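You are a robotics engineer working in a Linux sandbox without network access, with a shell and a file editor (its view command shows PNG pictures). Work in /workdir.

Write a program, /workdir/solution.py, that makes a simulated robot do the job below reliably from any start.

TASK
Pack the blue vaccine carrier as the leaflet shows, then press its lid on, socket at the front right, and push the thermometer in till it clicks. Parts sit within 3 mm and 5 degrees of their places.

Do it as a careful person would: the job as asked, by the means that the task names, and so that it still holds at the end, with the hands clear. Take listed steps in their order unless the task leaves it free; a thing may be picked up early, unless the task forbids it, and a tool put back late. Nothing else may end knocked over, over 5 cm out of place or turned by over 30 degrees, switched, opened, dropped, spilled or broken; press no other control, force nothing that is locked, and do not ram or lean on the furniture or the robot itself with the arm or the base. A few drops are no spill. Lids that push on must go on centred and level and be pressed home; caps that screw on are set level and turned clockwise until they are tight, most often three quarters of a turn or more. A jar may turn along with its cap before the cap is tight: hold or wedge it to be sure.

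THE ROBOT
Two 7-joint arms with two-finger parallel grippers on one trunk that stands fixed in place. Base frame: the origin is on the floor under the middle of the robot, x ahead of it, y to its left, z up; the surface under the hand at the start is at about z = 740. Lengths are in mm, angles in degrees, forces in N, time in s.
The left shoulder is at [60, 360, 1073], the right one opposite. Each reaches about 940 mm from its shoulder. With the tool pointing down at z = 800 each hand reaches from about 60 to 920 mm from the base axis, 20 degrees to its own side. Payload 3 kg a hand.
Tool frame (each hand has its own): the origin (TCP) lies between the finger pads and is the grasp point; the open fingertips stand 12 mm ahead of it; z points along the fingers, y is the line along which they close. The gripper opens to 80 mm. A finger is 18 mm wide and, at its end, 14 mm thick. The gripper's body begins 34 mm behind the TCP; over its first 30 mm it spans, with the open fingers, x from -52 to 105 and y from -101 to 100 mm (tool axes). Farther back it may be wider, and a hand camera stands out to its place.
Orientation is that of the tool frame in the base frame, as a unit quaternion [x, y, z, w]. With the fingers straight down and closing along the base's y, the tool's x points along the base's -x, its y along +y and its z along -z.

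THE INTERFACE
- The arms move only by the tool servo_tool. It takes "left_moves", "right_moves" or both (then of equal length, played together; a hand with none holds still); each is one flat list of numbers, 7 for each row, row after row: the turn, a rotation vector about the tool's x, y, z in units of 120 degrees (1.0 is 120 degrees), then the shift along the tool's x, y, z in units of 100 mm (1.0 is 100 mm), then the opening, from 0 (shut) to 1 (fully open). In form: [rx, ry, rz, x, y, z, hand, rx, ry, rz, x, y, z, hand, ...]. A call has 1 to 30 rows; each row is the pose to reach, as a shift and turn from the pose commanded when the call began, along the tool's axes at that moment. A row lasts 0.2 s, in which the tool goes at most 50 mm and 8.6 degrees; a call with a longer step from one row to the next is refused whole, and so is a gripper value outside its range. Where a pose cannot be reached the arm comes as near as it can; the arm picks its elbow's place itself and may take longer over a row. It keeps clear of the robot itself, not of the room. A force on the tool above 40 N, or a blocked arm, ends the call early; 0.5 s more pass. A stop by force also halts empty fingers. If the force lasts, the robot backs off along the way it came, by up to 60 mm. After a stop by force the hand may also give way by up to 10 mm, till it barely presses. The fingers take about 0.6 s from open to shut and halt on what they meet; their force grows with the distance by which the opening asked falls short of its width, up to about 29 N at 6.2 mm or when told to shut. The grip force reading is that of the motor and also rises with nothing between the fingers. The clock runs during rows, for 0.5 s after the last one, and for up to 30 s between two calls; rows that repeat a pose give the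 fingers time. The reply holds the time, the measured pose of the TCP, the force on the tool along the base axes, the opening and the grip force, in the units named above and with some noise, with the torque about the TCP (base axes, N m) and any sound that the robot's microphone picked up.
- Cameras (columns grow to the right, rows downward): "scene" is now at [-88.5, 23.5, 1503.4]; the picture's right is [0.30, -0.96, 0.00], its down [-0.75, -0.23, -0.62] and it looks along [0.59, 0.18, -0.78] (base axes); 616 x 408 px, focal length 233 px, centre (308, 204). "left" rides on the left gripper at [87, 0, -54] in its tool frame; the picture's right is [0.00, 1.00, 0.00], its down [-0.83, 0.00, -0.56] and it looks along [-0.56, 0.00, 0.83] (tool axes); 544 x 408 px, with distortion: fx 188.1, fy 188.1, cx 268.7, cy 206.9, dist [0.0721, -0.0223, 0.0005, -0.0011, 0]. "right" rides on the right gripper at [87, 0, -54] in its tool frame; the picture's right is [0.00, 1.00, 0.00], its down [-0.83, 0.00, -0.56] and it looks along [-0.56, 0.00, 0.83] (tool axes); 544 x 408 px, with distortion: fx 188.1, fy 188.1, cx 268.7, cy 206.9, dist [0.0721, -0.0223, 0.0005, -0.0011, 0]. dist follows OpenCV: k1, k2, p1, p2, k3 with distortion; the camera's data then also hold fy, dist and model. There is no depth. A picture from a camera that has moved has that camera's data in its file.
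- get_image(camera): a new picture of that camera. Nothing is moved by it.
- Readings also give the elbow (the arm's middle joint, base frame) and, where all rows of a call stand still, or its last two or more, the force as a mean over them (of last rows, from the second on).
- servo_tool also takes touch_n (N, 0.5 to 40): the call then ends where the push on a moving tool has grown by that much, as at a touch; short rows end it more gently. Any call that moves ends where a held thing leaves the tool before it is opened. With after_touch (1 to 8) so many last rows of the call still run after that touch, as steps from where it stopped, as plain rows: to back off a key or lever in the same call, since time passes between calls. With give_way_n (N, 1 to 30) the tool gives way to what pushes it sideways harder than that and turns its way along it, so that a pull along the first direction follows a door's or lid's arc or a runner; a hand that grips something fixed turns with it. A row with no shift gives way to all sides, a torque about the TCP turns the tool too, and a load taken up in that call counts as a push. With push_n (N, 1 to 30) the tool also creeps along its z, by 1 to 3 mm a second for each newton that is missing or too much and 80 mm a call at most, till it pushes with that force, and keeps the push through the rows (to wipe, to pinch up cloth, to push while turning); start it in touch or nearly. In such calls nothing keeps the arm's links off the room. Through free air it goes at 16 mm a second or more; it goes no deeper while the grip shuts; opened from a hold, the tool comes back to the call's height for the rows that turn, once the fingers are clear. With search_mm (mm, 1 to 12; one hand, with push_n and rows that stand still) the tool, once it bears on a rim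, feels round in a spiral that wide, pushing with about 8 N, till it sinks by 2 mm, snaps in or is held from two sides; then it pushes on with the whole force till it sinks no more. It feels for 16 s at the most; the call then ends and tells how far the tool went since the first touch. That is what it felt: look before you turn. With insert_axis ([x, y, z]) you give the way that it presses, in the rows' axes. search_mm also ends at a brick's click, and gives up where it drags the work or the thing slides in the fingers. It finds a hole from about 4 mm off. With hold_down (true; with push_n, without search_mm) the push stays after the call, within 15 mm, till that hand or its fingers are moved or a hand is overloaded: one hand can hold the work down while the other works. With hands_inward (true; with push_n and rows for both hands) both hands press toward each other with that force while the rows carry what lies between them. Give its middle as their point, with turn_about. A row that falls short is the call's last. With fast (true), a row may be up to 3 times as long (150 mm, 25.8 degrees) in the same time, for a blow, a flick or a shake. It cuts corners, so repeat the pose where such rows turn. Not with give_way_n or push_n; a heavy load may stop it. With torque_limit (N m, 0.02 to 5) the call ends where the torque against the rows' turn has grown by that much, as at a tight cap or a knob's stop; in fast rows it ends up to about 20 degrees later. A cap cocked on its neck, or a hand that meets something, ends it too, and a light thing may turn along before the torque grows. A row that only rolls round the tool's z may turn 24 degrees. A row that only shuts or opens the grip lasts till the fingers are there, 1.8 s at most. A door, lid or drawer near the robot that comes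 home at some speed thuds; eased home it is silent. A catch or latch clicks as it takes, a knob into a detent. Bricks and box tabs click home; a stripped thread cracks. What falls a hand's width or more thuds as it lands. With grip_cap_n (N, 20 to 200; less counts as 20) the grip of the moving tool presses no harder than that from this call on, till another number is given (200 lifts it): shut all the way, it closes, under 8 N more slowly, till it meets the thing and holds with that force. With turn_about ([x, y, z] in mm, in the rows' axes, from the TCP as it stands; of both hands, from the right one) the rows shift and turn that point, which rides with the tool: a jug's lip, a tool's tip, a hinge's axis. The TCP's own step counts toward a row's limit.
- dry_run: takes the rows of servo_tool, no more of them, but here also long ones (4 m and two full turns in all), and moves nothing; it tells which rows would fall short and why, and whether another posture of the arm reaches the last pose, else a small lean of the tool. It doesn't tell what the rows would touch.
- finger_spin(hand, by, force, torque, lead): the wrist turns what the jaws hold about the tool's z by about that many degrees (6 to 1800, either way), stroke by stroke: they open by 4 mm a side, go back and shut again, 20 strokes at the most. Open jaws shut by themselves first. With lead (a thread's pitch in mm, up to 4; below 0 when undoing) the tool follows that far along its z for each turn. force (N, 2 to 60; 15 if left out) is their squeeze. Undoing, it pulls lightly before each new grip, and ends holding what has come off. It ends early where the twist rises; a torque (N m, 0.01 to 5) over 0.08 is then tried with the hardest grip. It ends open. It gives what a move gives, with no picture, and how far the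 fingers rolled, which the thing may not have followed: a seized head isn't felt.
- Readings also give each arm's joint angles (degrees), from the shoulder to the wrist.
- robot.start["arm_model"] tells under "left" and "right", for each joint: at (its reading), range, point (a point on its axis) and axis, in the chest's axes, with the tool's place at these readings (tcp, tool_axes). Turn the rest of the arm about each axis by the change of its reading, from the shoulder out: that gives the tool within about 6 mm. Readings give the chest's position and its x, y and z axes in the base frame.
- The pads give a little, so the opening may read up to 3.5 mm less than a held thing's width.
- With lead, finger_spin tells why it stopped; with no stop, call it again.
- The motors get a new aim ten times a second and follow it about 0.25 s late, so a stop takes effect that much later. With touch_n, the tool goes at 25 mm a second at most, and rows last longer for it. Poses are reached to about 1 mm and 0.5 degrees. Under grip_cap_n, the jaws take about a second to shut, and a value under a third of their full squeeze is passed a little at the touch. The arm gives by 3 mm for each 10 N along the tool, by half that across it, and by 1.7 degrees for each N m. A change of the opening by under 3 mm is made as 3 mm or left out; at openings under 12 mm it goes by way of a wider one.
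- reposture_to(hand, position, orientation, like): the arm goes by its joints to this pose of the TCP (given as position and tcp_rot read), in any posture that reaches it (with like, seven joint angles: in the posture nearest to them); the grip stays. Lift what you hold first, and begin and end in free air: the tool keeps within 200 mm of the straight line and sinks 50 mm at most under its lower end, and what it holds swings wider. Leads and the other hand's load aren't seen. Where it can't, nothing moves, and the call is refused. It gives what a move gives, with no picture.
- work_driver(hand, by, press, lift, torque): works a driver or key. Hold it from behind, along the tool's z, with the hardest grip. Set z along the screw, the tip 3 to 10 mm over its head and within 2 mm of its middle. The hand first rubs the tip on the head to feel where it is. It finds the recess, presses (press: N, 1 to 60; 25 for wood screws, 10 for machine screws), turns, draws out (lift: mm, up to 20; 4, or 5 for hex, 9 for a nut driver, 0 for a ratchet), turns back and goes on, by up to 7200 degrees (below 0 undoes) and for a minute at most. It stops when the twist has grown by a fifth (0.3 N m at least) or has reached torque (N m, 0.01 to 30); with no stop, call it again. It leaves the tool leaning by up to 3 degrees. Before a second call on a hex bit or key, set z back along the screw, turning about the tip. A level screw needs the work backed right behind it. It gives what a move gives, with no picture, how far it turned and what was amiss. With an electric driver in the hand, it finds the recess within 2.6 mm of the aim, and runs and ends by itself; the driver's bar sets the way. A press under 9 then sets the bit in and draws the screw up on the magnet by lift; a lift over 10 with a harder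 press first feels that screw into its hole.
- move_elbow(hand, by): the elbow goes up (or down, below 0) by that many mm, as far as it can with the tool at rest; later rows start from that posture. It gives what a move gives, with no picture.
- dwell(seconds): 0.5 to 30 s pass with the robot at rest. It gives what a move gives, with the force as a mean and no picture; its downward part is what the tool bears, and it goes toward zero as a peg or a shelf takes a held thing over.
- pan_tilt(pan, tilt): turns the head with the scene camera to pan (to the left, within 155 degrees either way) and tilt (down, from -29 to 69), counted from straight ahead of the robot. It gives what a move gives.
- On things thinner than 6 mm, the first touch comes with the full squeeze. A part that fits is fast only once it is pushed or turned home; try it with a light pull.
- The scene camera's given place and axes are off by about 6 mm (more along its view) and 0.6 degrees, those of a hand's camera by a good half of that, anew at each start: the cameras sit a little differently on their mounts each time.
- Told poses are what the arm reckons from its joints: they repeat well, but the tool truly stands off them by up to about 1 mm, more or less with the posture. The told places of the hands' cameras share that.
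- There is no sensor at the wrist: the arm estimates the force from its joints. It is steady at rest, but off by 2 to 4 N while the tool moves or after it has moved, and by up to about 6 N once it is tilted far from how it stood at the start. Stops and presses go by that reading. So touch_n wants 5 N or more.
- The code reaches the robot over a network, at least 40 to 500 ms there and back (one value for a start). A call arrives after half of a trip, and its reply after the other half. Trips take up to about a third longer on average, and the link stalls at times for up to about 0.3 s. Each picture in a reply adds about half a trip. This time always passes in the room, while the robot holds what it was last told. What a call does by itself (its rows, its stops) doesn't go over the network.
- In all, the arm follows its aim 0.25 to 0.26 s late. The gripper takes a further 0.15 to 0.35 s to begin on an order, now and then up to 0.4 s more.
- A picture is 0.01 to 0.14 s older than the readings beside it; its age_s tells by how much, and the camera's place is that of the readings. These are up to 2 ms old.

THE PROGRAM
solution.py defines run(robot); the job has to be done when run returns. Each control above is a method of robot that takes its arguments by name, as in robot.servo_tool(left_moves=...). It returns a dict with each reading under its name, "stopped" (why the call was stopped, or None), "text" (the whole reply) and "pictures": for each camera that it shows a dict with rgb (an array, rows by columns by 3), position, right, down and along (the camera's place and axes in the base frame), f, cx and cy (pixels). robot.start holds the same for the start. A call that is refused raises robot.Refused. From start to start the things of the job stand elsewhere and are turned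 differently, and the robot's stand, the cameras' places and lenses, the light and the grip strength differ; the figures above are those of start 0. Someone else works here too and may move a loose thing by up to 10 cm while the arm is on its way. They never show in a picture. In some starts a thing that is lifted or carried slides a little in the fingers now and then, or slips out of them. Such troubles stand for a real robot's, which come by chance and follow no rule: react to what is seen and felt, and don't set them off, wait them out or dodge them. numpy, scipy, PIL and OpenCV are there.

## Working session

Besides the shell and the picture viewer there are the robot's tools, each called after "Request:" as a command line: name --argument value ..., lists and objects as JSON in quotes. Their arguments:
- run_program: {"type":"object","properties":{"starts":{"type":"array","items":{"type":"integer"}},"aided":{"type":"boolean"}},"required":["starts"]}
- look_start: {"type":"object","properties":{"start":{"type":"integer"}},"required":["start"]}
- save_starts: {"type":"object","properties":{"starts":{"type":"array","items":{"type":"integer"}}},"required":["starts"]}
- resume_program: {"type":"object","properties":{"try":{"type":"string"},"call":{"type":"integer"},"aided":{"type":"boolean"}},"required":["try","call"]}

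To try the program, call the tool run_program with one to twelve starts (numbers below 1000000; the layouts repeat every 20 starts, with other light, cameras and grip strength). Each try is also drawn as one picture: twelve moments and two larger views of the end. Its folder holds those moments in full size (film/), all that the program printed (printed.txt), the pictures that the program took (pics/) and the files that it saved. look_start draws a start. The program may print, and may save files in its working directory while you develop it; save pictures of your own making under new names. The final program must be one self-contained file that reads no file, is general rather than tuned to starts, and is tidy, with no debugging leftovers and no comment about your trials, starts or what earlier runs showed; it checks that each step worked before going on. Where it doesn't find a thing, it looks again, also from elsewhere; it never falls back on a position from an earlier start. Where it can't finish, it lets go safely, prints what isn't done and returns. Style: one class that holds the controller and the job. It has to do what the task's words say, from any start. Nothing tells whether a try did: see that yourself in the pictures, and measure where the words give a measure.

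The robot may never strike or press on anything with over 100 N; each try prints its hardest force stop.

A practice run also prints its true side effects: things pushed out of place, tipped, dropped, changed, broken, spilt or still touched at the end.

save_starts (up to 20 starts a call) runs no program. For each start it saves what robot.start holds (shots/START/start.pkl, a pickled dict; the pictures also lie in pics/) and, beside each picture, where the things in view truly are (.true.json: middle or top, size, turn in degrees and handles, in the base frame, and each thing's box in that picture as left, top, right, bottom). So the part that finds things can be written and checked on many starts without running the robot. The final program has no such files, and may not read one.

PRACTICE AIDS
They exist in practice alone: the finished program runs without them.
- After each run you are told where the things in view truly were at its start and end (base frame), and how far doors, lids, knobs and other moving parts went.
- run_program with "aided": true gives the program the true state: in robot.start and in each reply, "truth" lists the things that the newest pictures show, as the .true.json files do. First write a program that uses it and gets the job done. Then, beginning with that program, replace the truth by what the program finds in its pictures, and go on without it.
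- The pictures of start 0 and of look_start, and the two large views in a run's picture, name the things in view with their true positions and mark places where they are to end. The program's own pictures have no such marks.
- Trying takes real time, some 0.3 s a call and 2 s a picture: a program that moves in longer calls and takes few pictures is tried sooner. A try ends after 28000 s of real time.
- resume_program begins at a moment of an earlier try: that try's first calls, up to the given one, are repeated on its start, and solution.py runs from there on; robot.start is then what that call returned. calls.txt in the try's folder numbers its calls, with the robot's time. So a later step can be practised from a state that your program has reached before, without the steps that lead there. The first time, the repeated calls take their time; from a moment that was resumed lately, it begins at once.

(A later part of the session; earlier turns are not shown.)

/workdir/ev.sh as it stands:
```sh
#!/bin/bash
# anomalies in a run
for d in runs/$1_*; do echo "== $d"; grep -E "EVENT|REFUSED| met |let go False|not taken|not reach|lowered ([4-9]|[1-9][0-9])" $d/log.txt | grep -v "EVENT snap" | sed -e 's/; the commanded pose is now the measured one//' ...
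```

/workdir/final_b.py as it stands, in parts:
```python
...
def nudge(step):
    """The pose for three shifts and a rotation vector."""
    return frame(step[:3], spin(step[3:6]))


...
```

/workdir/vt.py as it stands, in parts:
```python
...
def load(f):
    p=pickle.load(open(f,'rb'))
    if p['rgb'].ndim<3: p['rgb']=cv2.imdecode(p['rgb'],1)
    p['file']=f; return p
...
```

```bash
cd /workdir; ./ev.sh 028; echo; tail -25 runs/028_start94/arm.txt; tail -12 runs/028_start94/log.txt
```

```text
== runs/028_start109
[470] p55 not reachable left pick [ 638.2 -160.6  802.4] [ 0.  0. -1.]
== runs/028_start115
   [146] EVENT None row 3 (left hand): the force on the tool passed its limit at 40 N ; the commanded pose is now the mea [400.9, 415.9, 836.2]
[162] p25 lowered 9.46 row 12 (left hand): the force on the tool changed [-0.2, 0.6, 0.2]
[181] p26 lowered 9.54 row 12 (left hand): the force on the tool changed [0.9, -1.9, -0.2]
[198] p27 lowered 9.5 row 12 (left hand): the force on the tool changed [0.3, 1.2, -0.2]
[213] p28 lowered 9.6 row 12 (left hand): the force on the tool changed [-0.2, -0.2, -0.8]
[214] p28 let go False row 2 (left hand): the force on the tool changed 
[464] p59 met 42.15 row 16 (right hand): the force on the tool change
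[473] p60 met 34.11 row 18 (right hand): the force on the tool change
[482] p61 met 33.95 row 18 (right hand): the force on the tool change
[555] p70 met 33.98 row 18 (right hand): the force on the tool change
[564] p71 met 34.3 row 18 (right hand): the force on the tool change
[574] p72 met 34.11 row 18 (right hand): the force on the tool change
== runs/028_start85
== runs/028_start86
[177] p25 not reachable left put [563.4  83.5 848.7] [ 0.2  0.  -1. ]
[177] p25 not reachable left put [563.1  83.5 851.5] [ 0.3  0.  -1. ]
[177] p25 not reachable left put [562.8  83.5 854.7] [ 0.4  0.  -0.9]
[177] p25 not reachable left pick [331.  339.4 829.7] [-0.3  0.  -1. ]
[177] p25 not reachable left put [562.5  83.5 858.1] [ 0.5  0.  -0.9]
[177] p25 not reachable left put [563.7  83.5 846.1] [ 0.1  0.  -1. ]
[516] p65 not taken None
   [655] EVENT None row 15 (right hand): it sank and bears again, or is held from two sides [443.3, 25.2, 930.1]
== runs/028_start87
[414] p50 not reachable left pick [ 516.  -126.3  802.2] [ 0.  0. -1.]
== runs/028_start88
[468] p55 not reachable right pick [ 520.5 -197.4  772.7] [ 0.  0. -1.]
[468] p55 not reachable right pick [ 520.9 -197.4  772.7] [-0.1 -0.  -1. ]
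[468] p55 not reachable right pick [ 520.1 -197.4  772.7] [ 0.1  0.  -1. ]
== runs/028_start89
   [124] EVENT None row 9 (left hand): the held thing left the tool [485.0, 439.9, 904.2]
[124] p19 let go False row 9 (left hand): the held thing left the tool; 
[498] p58 not reachable left pick [ 638.  -160.6  802.4] [ 0.  0. -1.]
[498] p58 not reachable left put [580.9 243.5 843.2] [ 0.  0. -1.]
[498] p58 not reachable left pick [ 568.2 -100.7  802. ] [ 0.  0. -1.]
[498] p58 not reachable left put [580.9 243.5 843.2] [ 0.  0. -1.]
[498] p58 not reachable left pick [ 514.4 -126.7  802. ] [ 0.  0. -1.]
[498] p58 not reachable left put [580.9 243.5 843.2] [ 0.  0. -1.]
[498] p58 not reachable left pick [ 575.  -167.3  802. ] [ 0.  0. -1.]
[498] p58 not reachable left put [580.9 243.5 843.2] [ 0.  0. -1.]
[594] p67 not taken None
== runs/028_start90
   [126] EVENT thud row 6 (left hand): the held thing left the tool [534.9, 162.1, 956.1]
[126] p20 met 111.52 row 6 (left hand): the held thing left the tool; 
[126] p20 let go False row 6 (left hand): the held thing left the tool; 
== runs/028_start91
   [542] EVENT None row 8 (right hand): the held thing left the tool [503.6, -205.5, 824.8]
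[542] p70 let go False row 8 (right hand): the held thing left the tool;
== runs/028_start92
== runs/028_start93
   [491] EVENT None row 7 (left hand): the held thing left the tool [516.0, 472.3, 849.4]
[491] p64 let go False row 7 (left hand): the held thing left the tool; 
== runs/028_start94
REFUSED it found no way there; nothing moved

163.7 left tcp [539. 119. 975.] elbow [ 235.  317. 1345.] j [  2.  20.  26. 106.  -4.  80.  11.] go travel look
167.6 left tcp [327. 376. 901.] elbow [   3.  334. 1393.] j [-11. -25.  10. 171.   5.  46.  -7.] go travel approach
168.9 left tcp [326. 374. 856.] elbow [  61.  344. 1399.] j [-12. -15.  11. 172.   3.  35.  -6.] go approach take
170.9 left tcp [326. 375. 830.] elbow [  99.  352. 1397.] j [-13.  -8.  11. 172.   1.  28.  -5.] go approach take
172.6 left tcp [326. 375. 830.] elbow [  99.  352. 1397.] j [-13.  -8.  12. 172.   1.  28.  -5.] jaws take move
176.8 left tcp [326. 375. 979.] elbow [ -66.  321. 1372.] j [-11. -38.  10. 166.   5.  64.  -8.] go carry carry
182.3 left tcp [529. 158. 979.] elbow [ 122.  329. 1392.] j [  16.   -2.    9.  139.  -14.   36. -125.] go carry carry
184.7 left tcp [578. 107. 979.] elbow [ 169.  314. 1377.] j [  15.    7.   11.  128.   -5.   33. -169.] go carry carry
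185.9 left tcp [578. 106. 979.] elbow [ 170.  314. 1377.] j [  15.    7.   11.  128.   -5.   33. -169.] go lower deliver
191.0 left tcp [579. 106. 885.] elbow [ 223.  299. 1349.] j [  16.   18.    9.  130.  -11.   21. -164.] go lower deliver
192.0 left tcp [578. 106. 886.] elbow [ 222.  299. 1350.] j [  16.   18.    9.  130.  -11.   21. -164.] settle lower deliver
195.2 left tcp [578. 106. 850.] elbow [ 244.  291. 1334.] j [  17.   22.    8.  130.  -14.   17. -162.] go lower deliver
196.3 left tcp [578. 106. 850.] elbow [ 244.  291. 1334.] j [  17.   22.    8.  130.  -14.   17. -162.] jaws let_go let_go
197.9 left tcp [578. 106. 850.] elbow [ 244.  291. 1334.] j [  17.   22.    8.  130.  -14.   17. -162.] jaws let_go let_go
199.2 left tcp [578. 106. 907.] elbow [ 211.  305. 1357.] j [  14.   15.   11.  130.  -10.   24. -165.] go rise let_go
204.2 left tcp [397. 184. 978.] elbow [  54.  548. 1340.] j [-113.   42.  126.  174. -164.   39.  -38.] go travel look
206.2 left tcp [ 397.  184. 1061.] elbow [ -15.  562. 1319.] j [-125.   52.  140.  171. -144.   25.  -54.] go rise straighten
208.4 left tcp [ 404.  248. 1060.] elbow [ -96.  469. 1338.] j [-152.   50.  164.  174. -101.   22.  -73.] go travel park
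209.4 left tcp [ 408.  296. 1060.] elbow [-117.  441. 1336.] j [-164.   50.  160.  174. -110.   12.  -74.] go park make_way_for
210.2 left tcp [ 409.  298. 1060.] elbow [-116.  438. 1337.] j [-164.   50.  161.  174. -108.   12.  -75.] go travel park
211.0 left tcp [ 409.  298. 1060.] elbow [-116.  438. 1337.] j [-164.   50.  160.  174. -108.   12.  -75.] go park make_way_for
211.8 left tcp [ 411.  299. 1060.] elbow [-114.  439. 1338.] j [-164.   49.  160.  174. -108.   13.  -75.] go travel park
220.8 left tcp [ 411.  299. 1060.] elbow [-115.  430. 1340.] j [  14.  -49.  -18.  173. -108.   12.  -74.] REPOSTURE None
222.3 left tcp [ 421.  423. 1059.] elbow [-106.  454. 1338.] j [  12.  -45.  -44.  165. -131.    2.  -77.] go park make_way_for
229.0 left tcp [ 432.  546. 1059.] elbow [  -3.  394. 1392.] j [ -0. -24. -25. 144. -12.  59. -78.] go travel park
[173] p27 gripped 19.3
[185] p28 held pack 0.57 err[-1.6 -1.1 -0.3] yaw -0.6 tilt 0/0 [ 0.3  0.  -0.2] [ 0.1  0.2 -0.1]
[185] p28 follow carrier 0.66 [-0.2 -0.2 -0. ]
[191] p28 settle [-0.8 -0.1 -0. ]
[192] p28 settle [ 0.2 -0.  -0. ]
[195] p28 lowered 0.15 None [-0.9, 0.5, -0.7]
[195] p28 let go True None
[204] p29 follow carrier 0.64 [ 0.4 -0.6  0.1]
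[204] p29 check pack 0.58 err[ 0.5 -1.3 -0.3] yaw -0.7 tilt 0/0 [1.3 1.2 0.2] [ 0.  -0.   0.1]
REFUSED it found no way there; nothing moved
REFUSED it found no way there; nothing moved
REFUSED it found no way there; nothing moved
```

```bash
cd /workdir && grep -n "plan" runs/028_start115/log.txt | head -30; awk '/plan vial/{c++} c>=1 && c<=2' runs/028_start115/log.txt | cut -c1-220 | head -70
```

```text
6:[61] p13 plan pack left 0.58 0.5 True [297.6 614.7 744.3]
25:[102] p18 plan pack left 0.85 0.5 True [528.4 428.4 744.4]
39:[136] p22 plan pack left 0.85 0.5 True [401.1 415.7 744. ]
62:[228] p31 plan pack left 0.85 0.5 True [401.3 415.4 743.2]
74:[265] p35 plan pack left 3.05 5.96 True [302.6 454.3 744.2]
89:[323] p41 plan rack right 0.69 2.5 True [329.6  -9.2 744.2]
100:[355] p45 plan vial right 5.24 20.7 True [ 399.2 -160.2  743.8]
135:[420] p56 plan vial right 5.25 20.7 True [ 440.8 -202.3  743.6]
159:[524] p67 plan vial right 5.24 20.7 True [ 440.5 -201.   743.2]
183:[616] p78 plan vial right 5.24 20.7 True [ 440.3 -200.   743.5]
207:[708] p89 plan vial right 5.24 20.7 True [ 439.9 -200.1  743.8]
231:[800] p100 plan vial right 5.24 20.7 True [ 440.2 -199.5  743.7]
255:[897] p111 plan vial right 5.24 20.7 True [ 441.3 -199.3  743.5]
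279:[986] p122 plan vial right 5.24 20.7 True [ 441.8 -199.4  743.2]
303:[1077] p133 plan vial right 5.25 20.7 True [ 441.5 -199.9  743.5]
327:[1173] p144 plan vial right 5.24 20.7 True [ 442.  -198.8  743.7]
351:[1263] p155 plan vial right 5.24 20.7 True [ 442.6 -197.8  743.7]
375:[1355] p166 plan vial right 5.25 20.7 True [ 443.3 -197.8  743.1]
399:[1453] p177 plan vial right 5.25 20.7 True [ 443.2 -197.4  744. ]
423:[1542] p188 plan vial right 5.24 20.7 True [ 443.8 -197.9  743.6]
[355] p45 plan vial right 5.24 20.7 True [ 399.2 -160.2  743.8]
[361] p46 above vial 0.59 err[ 0.3  0.3 -0.3] yaw 0.0 tilt 0/0
[365] p47 close vial 0.67 err[0.5 0.4 0. ] yaw 0.0 tilt 0/0 [-0.3 -0.2  0.3]
[367] p47 gripped 20.0
[375] p48 held vial 0.49 err[ 0.1  0.1 -0.1] yaw 0.0 tilt 1/0 [-0.  -0.2 -0.4] [ 0.1 -0.1 -0. ]
[375] p48 follow carrier 0.72 [ 0.1 -0.3  0.1]
[375] p48 cups rack 0.54 err[-0.4 -0.2 -0.5] yaw 0.1 tilt 0/0 [0.5 0.5 0. ]
[382] p48 settle [ 0.1 -0.6 -0. ]
[383] p48 settle [ 0.1 -0.6 -0. ]
[384] p48 settle [-0.7  0.5 -0. ]
[385] p48 settle [ 0.6 -0.2 -0. ]
[386] p49 held vial 0.59 err[-0.1 -0.2  0.3] yaw 0.0 tilt 0/0 [ 0.1 -0.1 -0.1] [ 0. -0.  0.]
[386] p49 cups rack 0.59 err[-0.   0.7 -0.5] yaw 0.2 tilt 0/0 [0.4 0.9 0. ]
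[386] p49 settle [ 0.8  2.1 -0. ]
[388] p49 settle [-0.2 -0.4 -0. ]
[389] p49 settle [-0.3 -0.4 -0. ]
[390] p49 settle [ 0.8  0.3 -0. ]
[392] p49 lowered 0.47 None [0.8, 0.0, 1.9]
[392] p49 let go True None
[392] p49 RELEASE tool [-0.1 -0.  -0. ] z 813.0 tilt 0 tcp z 843.0 yaw 5
[399] p50 follow carrier 0.82 [-0.9 -1.2 -0.1]
[399] p50 check vial 0.17 err[-53.6  -0.6 -10.5] yaw 0.0 tilt 0/18 [-0.9 -2.2  0. ] [-0.  0. -0.]
[399] p50 check vial 0.13 err[-56.9  52.2 -10.6] yaw 0.0 tilt 0/18 [-0.1 -1.3 -0.1] [-0. -0.  0.]
[399] p50 check vial 0.02 err[ -1.3   4.9 -10.6] yaw 0.0 tilt 0/18 [-0.3 -0.6 -0. ] [-0.  0.  0.]
[399] p50 check vial 0.01 err[ -5.1  57.7 -10.5] yaw 0.0 tilt 0/18 [-0.   0.3  0. ] [ 0.  0. -0.]
[403] p51 follow carrier 0.77 [ 0.  -0.1  0. ]
[403] p51 check vial 0.03 err[-54.    1.9 -10.5] yaw 0.0 tilt 0/18 [-1.1  0.6  0.1] [0. 0. 0.]
[403] p51 check vial 0.04 err[-58.2  53.4 -10.5] yaw 0.0 tilt 0/18 [-1.4  0.2  0. ] [-0.  0. -0.]
[403] p51 check vial 0.03 err[ -0.3   4.9 -10.5] yaw 0.0 tilt 0/18 [ 0.7 -0.6  0. ] [-0. -0.  0.]
[403] p51 check vial 0.1 err[ -4.1  57.7 -10.4] yaw 0.0 tilt 0/18 [0.9 0.3 0.1] [ 0. -0. -0.]
[404] p52 follow carrier 0.78 [0.2 0.1 0. ]
[411] p54 search vial []
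[420] p56 there? vial 0.2 err[-1.8  1.4 11.8] yaw 0.0 tilt 5/18
[420] p56 there? vial 0.24 err[-2.6 -6.6 26.7] yaw 0.0 tilt 3/18
[420] p56 search vial []
[420] p56 plan vial right 5.25 20.7 True [ 440.8 -202.3  743.6]
[444] p57 above vial 0.73 err[ 0.6  0.3 -0.6] yaw 0.0 tilt 0/0
[448] p58 close vial 0.57 err[0.4 0.2 0. ] yaw 0.0 tilt 0/0 [-0.9  0.4  0.6]
[449] p58 gripped 20.0
[458] p59 held vial 0.45 err[0.  0.2 0.9] yaw 0.0 tilt 1/0 [-0.2  0.1 -0.4] [-0.1 -0.2  0. ]
[458] p59 follow carrier 0.71 [ 0.  -0.1  0. ]
[458] p59 cups rack 0.51 err[-0.4 -0.2 -0.5] yaw 0.0 tilt 0/0 [ 0.3  0.4 -0. ]
[464] p59 met 42.15 stopped in row 16 (right hand): the force on the tool change
[467] p60 held vial 0.52 err[ 0.1 -0.   0. ] yaw 0.0 tilt 1/0 [ 0.   0.  -0.1] [-0.  -0.1  0. ]
[467] p60 follow carrier 0.73 [-0.7 -0.6  0. ]
[467] p60 cups rack 0.52 err[-0.9 -0.3 -0.5] yaw 0.3 tilt 0/0 [ 0.3  0.5 -0. ]
[473] p60 met 34.11 stopped in row 18 (right hand): the force on the tool change
[476] p61 held vial 0.53 err[-0.1  0.4  0.7] yaw 0.0 tilt 1/1 [-0.  -0.1 -0. ] [ 0.  -0.1  0. ]
[476] p61 follow carrier 0.7 [ 0.  -0.2  0.1]
[476] p61 cups rack 0.5 err[-0.3 -0.1 -0.5] yaw -0.2 tilt 0/0 [ 0.6  0.4 -0.1]
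[482] p61 met 33.95 stopped in row 18 (right hand): the force on the tool change
[489] p62 held vial 0.41 err[ 0.5 -0.2  0.5] yaw 0.0 tilt 1/1 [ 0.1 -0.1 -0. ] [ 0.1 -0.  -0. ]
[500] p62 lowered 0.26 None [0.7, -0.1, 0.7]
[500] p62 let go True None
[509] p63 follow carrier 0.85 [-0.6 -0.5 -0. ]
[516] p65 search vial [(([ 441., -201.]), 0, 0.74)]
[524] p67 there? vial 0.0 err[ 0.4 -0.8  0. ] yaw 0.0 tilt 0/0
[524] p67 there? vial 0.0 err[-1.1 -0.2  2.6] yaw 0.0 tilt 1/0
[524] p67 search vial [(([ 440., -201.]), 0, 0.65)]
```

```bash
cd /workdir
sed -n 39,73p runs/028_start115/log.txt | cut -c1-220; awk '$1>135 && $1<165' runs/028_start115/arm.txt; cat e_kick.py; cat exp.py
```

```text
[136] p22 plan pack left 0.85 0.5 True [401.1 415.7 744. ]
[139] p23 above pack 0.69 err[-0.1 -0.1  0.1] yaw -0.4 tilt 0/0
[142] p24 close pack 0.49 err[ 0.1 -0.5  0. ] yaw -0.4 tilt 0/0 [ 0.1 -0.5 -0.3]
[145] p24 gripped 19.5
   [146] EVENT None stopped in row 3 (left hand): the force on the tool passed its limit at 40 N (the readings are from after the stop); the commanded pose is now the mea [400.9, 415.9, 836.2]
[153] p25 held pack 0.16 err[-0.1  3.1  9.1] yaw 0.8 tilt 2/0 [ 4.4 -0.2  1.2] [ 0.2  2.1 -0.4]
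[153] p25 follow carrier 0.81 [-0.  -0.1  0.1]
[160] p25 settle [-0.  -0.2 -0. ]
[162] p25 lowered 9.46 stopped in row 12 (left hand): the force on the tool changed [-0.2, 0.6, 0.2]
[167] p26 held pack 0.19 err[0.1 2.7 9.1] yaw -0.1 tilt 2/0 [ 4.3 -0.1  0.8] [0.1 2.  0.1]
[167] p26 follow carrier 0.82 [-0.3  0.2 -0.1]
[174] p26 settle [ 0.3 -1.  -0. ]
[175] p26 settle [-0.6  0.  -0. ]
[176] p26 settle [ 0.5  0.4 -0. ]
[177] p26 settle [-0.4 -0.2 -0. ]
[181] p26 lowered 9.54 stopped in row 12 (left hand): the force on the tool changed [0.9, -1.9, -0.2]
[188] p27 held pack 0.18 err[-0.5  2.   8.2] yaw -0.4 tilt 2/0 [4.1 0.  1.2] [-0.   2.   0.1]
[198] p27 lowered 9.5 stopped in row 12 (left hand): the force on the tool changed [0.3, 1.2, -0.2]
[203] p28 held pack 0.15 err[0.1 1.9 7.5] yaw -0.4 tilt 2/0 [ 3.5 -0.2  2.3] [0.1 1.5 0.1]
[213] p28 lowered 9.6 stopped in row 12 (left hand): the force on the tool changed [-0.2, -0.2, -0.8]
[214] p28 let go False stopped in row 2 (left hand): the force on the tool changed 
[221] p29 follow carrier 0.8 [-0.  -0.1  0. ]
[228] p31 search pack [(([401., 415.]), 0, 0.82), (([303., 454.]), 0, 0.74)]
[228] p31 plan pack left 0.85 0.5 True [401.3 415.4 743.2]
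[236] p32 above pack 0.7 err[-0.1 -1.  -0.6] yaw -0.6 tilt 0/0
[240] p33 close pack 0.52 err[ 0.1 -0.8  0. ] yaw -0.4 tilt 0/0 [-0.  -0.2  0.8]
[241] p33 gripped 19.5
[249] p34 held pack 0.38 err[-0.1  0.1  0.3] yaw 0.3 tilt 1/0 [ 0.  -0.3  0. ] [ 0.2  0.2 -0. ]
[249] p34 follow carrier 0.82 [ 0.2  0.1 -0. ]
[255] p34 settle [-0.1 -0.2 -0. ]
[259] p34 lowered 0.33 None [0.5, 0.6, -0.9]
[259] p34 let go True None
[265] p35 follow carrier 0.8 [-0.2 -0.1  0. ]
[265] p35 check pack 0.04 err[-59.1 -70.2  -0.5] yaw 89.6 tilt 0/0 [-0.9 -0.  -0.1] [ 0.   0.  -0.6]
[265] p35 check pack 0.48 err[-0.7  0.3 -0.6] yaw -0.0 tilt 0/0 [-0.8  0.5 -0.2] [ 0.   0.1 -0.3]
135.5 left tcp [488. 192. 975.] elbow [ 131.  320. 1389.] j [ -0.  -0.  29. 133. -23.  63. -43.] go travel look
139.0 left tcp [401. 416. 898.] elbow [  57.  363. 1400.] j [ -7. -15.  -2. 166.  -2.  29. -92.] go travel approach
140.5 left tcp [401. 416. 853.] elbow [ 112.  370. 1395.] j [ -7.  -5.  -3. 166.  -1.  19. -93.] go approach take
142.5 left tcp [401. 416. 828.] elbow [ 144.  374. 1388.] j [ -7.   1.  -3. 166.  -1.  14. -93.] go approach take
144.6 left tcp [401. 416. 828.] elbow [ 144.  374. 1388.] j [ -7.   0.  -3. 166.  -1.  14. -93.] jaws take move
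145.7 left tcp [401. 416. 836.] elbow [ 134.  373. 1391.] j [ -7.  -1.  -3. 166.  -1.  15. -93.] go carry carry
149.8 left tcp [400. 416. 976.] elbow [ -17.  355. 1390.] j [ -7. -28.  -3. 162.  -2.  46. -92.] go carry carry
153.2 left tcp [491. 152. 975.] elbow [ 111.  327. 1394.] j [  8.  -4.  17. 139.   1.  45. -61.] go carry carry
154.5 left tcp [491. 152. 975.] elbow [ 111.  328. 1394.] j [  8.  -4.  17. 139.   1.  45. -61.] go lower deliver
159.5 left tcp [491. 152. 883.] elbow [ 175.  318. 1376.] j [  9.   8.  17. 142.  -5.  31. -57.] go lower deliver
162.5 left tcp [492. 152. 854.] elbow [ 198.  315. 1365.] j [  9.  12.  16. 142.  -8.  27. -54.] go lower deliver
def run(robot):
    s=Packer(robot); s.get_ready(); s.find('rack','vial','foam','dial')
    hand='right'; s.make_way_for(hand); s.left_end=600
    best=None
    for pose in s.loose['vial']:
        for h,pick,strain in s.grasps('vial',pose,s.things(pose)):
            c=strain+abs(wrap(yaw_of(pick@frame(axes=DOWN))))/90
            if h==hand and (best is None or c<best[0]): best=(c,pose,pick)
    _,pose,pick=best
    plan=SimpleNamespace(kind='vial',hand=hand,pose=pose,held=inv(pick)@pose)
    pose=s.approach(plan); R=s.aim[hand][:3,:3].copy(); out=open('kick.txt','w'); rng=np.random.default_rng(1)
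    for i in range(120):
        h,op=[(55,31),(55,24),(57.3,31),(57.3,24)][i%4]
        dx=rng.uniform(-1.5,1.5)
        at=frame(pose[:3,3]+(0,0,h+3)+R[:,0]*dx,R)
        s.opening[hand]=31; s.play(hand,[at]*3); w=s.jaws(hand,0); s.play(hand,[raised(at,2.5)]*3); tcp=s.measured(hand)
        w2=s.jaws(hand,op)
        v=s.snap(hand); new,q=fit([v],'vial',pose,(3,3,0,0,0,0),reaches=(20,10,5,2.5,2,2))
        d=(new-pose)[:3,3]@R; y=(new-tcp)[:3,3]@R[:,1]
        print(h,op,round(dx,2),round(d[0],2),round(y,2),round(q,2),w,w2,file=out,flush=True)
        if q<0.25: print('lost',i); break
        pose=new
    s.rise(hand)
# python3 exp.py body.py : solution.py = sources + a small experiment
import sys,glob
s=''.join(open(f).read() for f in sorted(glob.glob('/workdir/src/*.py')) if 'z_dev' not in f)
s+='''
np.set_printoptions(precision=1,suppress=True,linewidth=200)
class X(Packer):
    def __init__(s,robot):
        s.robot,s.state=robot,robot.start; s.aim={h:s.measured(h) for h in SIDES}; s.opening={'left':80.,'right':80.}
        s.shoulder={'left':np.array([60,360,1073.]),'right':np.array([60,-360,1073.])}
    def tell(s,hand,word,*names):
        st=s.state; r=s.robot.get_image(camera=hand)
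        print(word,np.array(st[hand+'_position']),'F',st[hand+'_force'],st.get('heard'),(st['stopped'] or '')[:50],[(t['centre'],t['tilt']) for t in r.get('truth',[]) if t['name'] in names])
'''+open(sys.argv[1]).read()
open('/workdir/solution.py','w').write(s)
```

```bash
cd /workdir && python3 show.py runs/028_start115 23 24 25 32 33 34 raw; grep -h "40 N" runs/*/log.txt | cut -c1-260 | sed -e 's/(the readings are from after the stop); the commanded pose is now the mea//'; grep -l "40 N" runs/*/log.txt
```

```text
   [149] EVENT None stopped in row 7 (left hand): the force on the tool passed its limit at 40 N  [358.2, 362.4, 828.4]
   [660] EVENT None stopped in row 11 (right hand): the force on the tool passed its limit at 40 N (the readings are from after the stop); the commanded pose is now the m [480.5, -88.4, 775.3]
   [369] EVENT None stopped in row 12 (right hand): the force on the tool passed its limit at 40 N (the readings are from after the stop); the commanded pose is now the m [461.0, 48.7, 902.5]
   [691] EVENT None stopped in row 13 (right hand): the force on the tool passed its limit at 40 N (the readings are from after the stop); the commanded pose is now the m [458.5, 49.0, 901.2]
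   [229] EVENT None stopped in row 7 (left hand): the force on the tool passed its limit at 40 N  [322.3, 381.5, 828.6]
   [195] EVENT None stopped in row 7 (left hand): the force on the tool passed its limit at 40 N  [282.4, 433.1, 829.1]
   [146] EVENT None stopped in row 3 (left hand): the force on the tool passed its limit at 40 N  [400.9, 415.9, 836.2]
runs/009_start11/log.txt
runs/009_start8/log.txt
runs/021_start61/log.txt
runs/021_start71/log.txt
runs/028_start115/log.txt
```

View /workdir/pics/m.png

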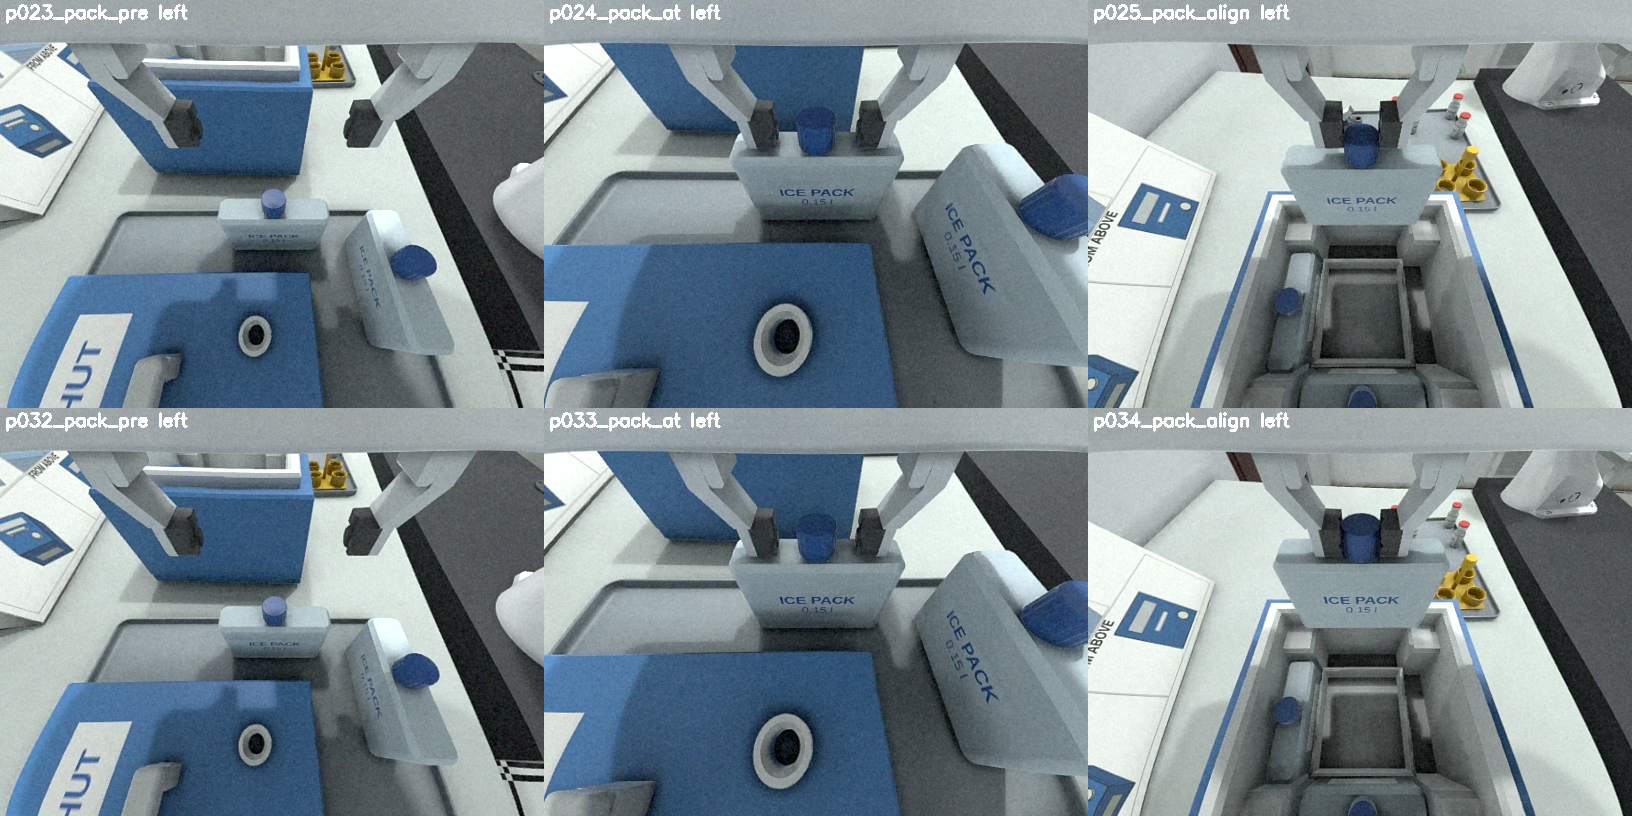

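```bash
cd /workdir && for x in 021_start61:229 021_start71:195; do d=${x%:*}; t=${x#*:}; echo == $d; awk -v t=$t '$1>t-9 && $1<t+9' runs/$d/arm.txt; grep -B4 -A5 "40 N" runs/$d/log.txt | cut -c1-170; done; echo; echo "j6 at all pack grips:"; for f in runs/02[1-8]_*/arm.txt; do grep "jaws take move" $f | grep left | awk -v f=$f '{gsub(/[\[\]]/," "); if ($6>820 && $6<835) print $17, $15, f, $1}'; done | sort -n | head -30
```

```text
== 021_start61
224.9 left tcp [322. 382. 899.] elbow [  23.  333. 1396.] j [-14. -22.  12. 168.   2.  52. -10.] go travel approach
227.0 left tcp [322. 381. 853.] elbow [  79.  346. 1399.] j [-15. -12.  13. 169.   0.  41.  -8.] go approach take
229.4 left tcp [322. 382. 829.] elbow [ 112.  356. 1395.] j [-16.  -6.  13. 169.  -2.  35.  -6.] go approach take
231.8 left tcp [322. 382. 829.] elbow [ 112.  356. 1395.] j [-16.  -6.  13. 169.  -2.  35.  -6.] jaws take move
236.3 left tcp [322. 381. 977.] elbow [ -44.  323. 1380.] j [-12. -34.  10. 163.   3.  68. -12.] go carry carry
[219] p31 check pack 0.51 err[ 0.1  0.5 -0.5] yaw 0.3 tilt 0/0 [ 1.5 -0.5 -0. ] [ 0.  -0.   0.3]
[219] p31 check pack 0.08 err[-63.2  66.1  -0.6] yaw -89.7 tilt 0/0 [-0.7  1.  -0.1] [0.  0.  0.3]
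[219] p31 plan pack left 3.62 8.21 True [321.6 381.7 744.3]
[225] p32 above pack 0.61 err[-0.2  0.3  0.3] yaw -0.3 tilt 0/0
   [229] EVENT None stopped in row 7 (left hand): the force on the tool passed its limit at 40 N (the readings are from after the stop); the commanded pose is now the mea
[229] p33 close pack 0.53 err[0.  0.3 0. ] yaw 0.0 tilt 0/0 [ 0.9 -0.2 -0.7]
[232] p33 gripped 19.3
[240] p34 held pack 0.43 err[-1.1  0.5  1. ] yaw 0.5 tilt 1/0 [ 1.6  1.3 -0.9] [-0.6  0.4 -0.6]
[240] p34 follow carrier 0.59 [ 0.1 -0.4  0. ]
[242] p35 held pack 0.51 err[-1.5  0.8  2.5] yaw 0.1 tilt 1/1 [ 0.7  0.7 -0.7] [-0.3 -0.1 -0.3]
== 021_start71
186.5 left tcp [509. 141. 976.] elbow [ 204.  343. 1366.] j [-14.  13.  38. 117.   2.  74.  26.] go travel look
191.1 left tcp [280. 434. 898.] elbow [  14.  302. 1391.] j [-29. -26.  20. 171.  -3.  55. -25.] go travel approach
192.8 left tcp [282. 434. 853.] elbow [  69.  329. 1398.] j [-32. -15.  22. 172.  -8.  44. -20.] go approach take
195.0 left tcp [282. 433. 829.] elbow [ 102.  350. 1397.] j [-34.  -8.  23. 171. -13.  38. -16.] go approach take
197.3 left tcp [282. 433. 829.] elbow [ 102.  350. 1397.] j [-34.  -8.  23. 171. -12.  38. -16.] jaws take move
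201.6 left tcp [282. 433. 977.] elbow [ -52.  278. 1369.] j [-26. -39.  17. 166.  -1.  72. -29.] go carry carry
[186] p27 check pack 0.0 err[65.5 65.3 -0.5] yaw 89.4 tilt 0/0 [-0.5 -0.2 -0. ] [0. 0. 0.]
[186] p27 check pack 0.55 err[ 0.8 -0.3 -0.7] yaw -2.2 tilt 0/0 [-0.4  0.4 -0.2] [ 0.1  0.1 -1.6]
[186] p27 plan pack left 6.44 11.47 True [280.7 434.7 744.2]
[191] p28 above pack 0.68 err[-0.1  0.4  0.2] yaw -0.3 tilt 0/0
   [195] EVENT None stopped in row 7 (left hand): the force on the tool passed its limit at 40 N (the readings are from after the stop); the commanded pose is now the mea
[195] p29 close pack 0.59 err[0.2 0.2 0. ] yaw -0.2 tilt 0/0 [ 0.   0.7 -1.3]
[197] p29 gripped 19.5
[206] p30 held pack 0.29 err[-0.1 -0.   0.3] yaw 0.5 tilt 1/0 [-0.7 -0.2 -0.4] [ 0.1 -0.9 -0. ]
[206] p30 follow carrier 0.66 [-0.4  0.   0. ]
[212] p30 settle [-0.3  0.3 -0. ]

j6 at all pack grips:
12. 170. runs/021_start61/arm.txt 83.1
12. 170. runs/023_start81/arm.txt 70.5
12. 171. runs/021_start61/arm.txt 109.5
13. 168. runs/023_start73/arm.txt 78.5
13. 168. runs/028_start93/arm.txt 68.7
13. 169. runs/024_start72/arm.txt 159.2
13. 170. runs/023_start72/arm.txt 69.7
13. 170. runs/024_start72/arm.txt 107.1
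13. 170. runs/028_start92/arm.txt 104.2
14. 164. runs/021_start62/arm.txt 74.0
14. 164. runs/024_start82/arm.txt 74.1
14. 165. runs/023_start72/arm.txt 109.2
14. 165. runs/023_start75/arm.txt 70.3
14. 165. runs/024_start72/arm.txt 70.0
14. 165. runs/028_start115/arm.txt 73.0
14. 165. runs/028_start92/arm.txt 68.8
14. 166. runs/023_start75/arm.txt 143.0
14. 166. runs/028_start115/arm.txt 144.6
14. 166. runs/028_start115/arm.txt 241.4
14. 167. runs/021_start71/arm.txt 75.8
14. 167. runs/028_start91/arm.txt 71.5
15. 160. runs/024_start84/arm.txt 174.6
15. 162. runs/021_start65/arm.txt 122.1
15. 162. runs/021_start66/arm.txt 94.9
15. 162. runs/023_start76/arm.txt 111.9
15. 162. runs/028_start86/arm.txt 108.7
15. 163. runs/023_start74/arm.txt 77.1
15. 163. runs/023_start78/arm.txt 155.6
15. 163. runs/024_start78/arm.txt 206.4
15. 163. runs/028_start94/arm.txt 101.3
```

```bash
cd /workdir && python3 - <<'EOF'
import pickle,glob,numpy as np
f=sorted(glob.glob('shots/*/start.pkl'))[0]
s=pickle.load(open(f,'rb'))
for h in ('left','right'):
    m=s['arm_model'][h]
    for k,v in m.items(): print(h,k,np.round(v,2).tolist())
EOF
cat plan_test.py | head -50
```

```text
left at [13.42, 2.4, 7.81, 120.03, -0.39, 57.62, 21.4]
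left range [[-164.0, 164.0], [-99.0, 99.0], [-164.0, 164.0], [6.0, 174.0], [-164.0, 164.0], [-33.0, 179.0], [-209.0, 119.0]]
left point [[60.0, 360.0, 0.0], [60.0, 360.0, 0.0], [72.9, 356.9, 315.7], [149.7, 327.1, 312.3], [492.8, 193.0, 176.2], [492.8, 193.0, 176.2], [574.7, 160.8, 69.1]]
left axis [[0.0, 0.0, -1.0], [0.23, 0.97, 0.0], [-0.04, 0.01, -1.0], [0.36, 0.93, -0.01], [-0.79, 0.31, 0.54], [0.37, 0.93, 0.0], [0.0, -0.0, 1.0]]
import sys,pickle,json,glob
src=''.join(open(f).read() for f in sorted(glob.glob('/workdir/src/*.py')) if 'z_dev' not in f); exec(src)
np.set_printoptions(precision=0,suppress=True,linewidth=200)
TN={'insulated carrier':'carrier','ice pack':'pack','vial rack':'rack','vaccine vial':'vial','foam pad':'foam','carrier lid':'lid','dial thermometer':'dial'}
class Fake:
    def __init__(s,st): s.start=st
def world(s):
    st=pickle.load(open(f'shots/{s}/start.pkl','rb')); P=Packer(Fake(st)); P.reachable=lambda *a:True; P.make_way_for=lambda h:None
    seen=[]
    for cam in ('scene','left','right'):
        j=json.load(open(f'shots/{s}/pics/000_{cam}.true.json')); j=j if isinstance(j,list) else j.get('things',j)
        for t in j:
            k=TN.get(t['name'])
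            if k and not any(n==k and norm(np.subtract(c,t['centre']))<3 for n,c in seen):
                seen.append((k,t['centre'])); c=t['centre']
                if k=='carrier': P.carrier=upright((c[0],c[1],TABLE),wrap(t['yaw'],90))
                else: P.loose[k].append(upright((c[0],c[1],TRAY),t['yaw']+90))
    return P
if __name__=='__main__':
  for s in map(int,sys.argv[1:]):
    P=world(s); out=[]
    for k in ['pack']*4+['rack']+['vial']*4+['foam','lid','dial']:
        for _ in range(3):
            if not P.loose[k]: out.append(k+'?'); break
            p=P.choose(k)
            if p is None: out.append(k+' NONE'); break
            P.loose[k]=[o for o in P.loose[k] if o is not p.pose]
            pick=p.pose@inv(p.held); put=p.goal@inv(p.held); other=P.shoulder['left' if p.hand=='right' else 'right']
            d=min(norm((x[:3,3]-other)[:2]) for x in (pick,put))
            out.append(f"{k[0]}{p.hand[0].upper()}{p.cost:.1f}"+(f"/t{tilt_of(pick@frame(axes=DOWN)):.0f}" if tilt_of(pick@frame(axes=DOWN))>1 else '')+(f"/d{p.drop:.0f}" if p.drop>1 and k!='vial' else '')+(f"/X{d:.0f}" if d<400 else '')+('' if p.place is not None else '>relay'))
            if p.place is None: P.loose[k].append(p.goal); continue
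            P.packed[k].append(p.place)
            P.vacated.append((k,p.pose))
            break
    print(s,' '.join(out),flush=True)Traceback (most recent call last):
  File "<stdin>", line 6, in <module>
    return _wrapfunc(a, 'round', decimals=decimals, out=out)
    return _wrapit(obj, method, *args, **kwds)
    result = getattr(arr, method)(*args, **kwds)
numpy._core._exceptions._UFuncOutputCastingError: Cannot cast ufunc 'multiply' output from dtype('float64') to dtype('bool') with casting rule 'same_kind'
```

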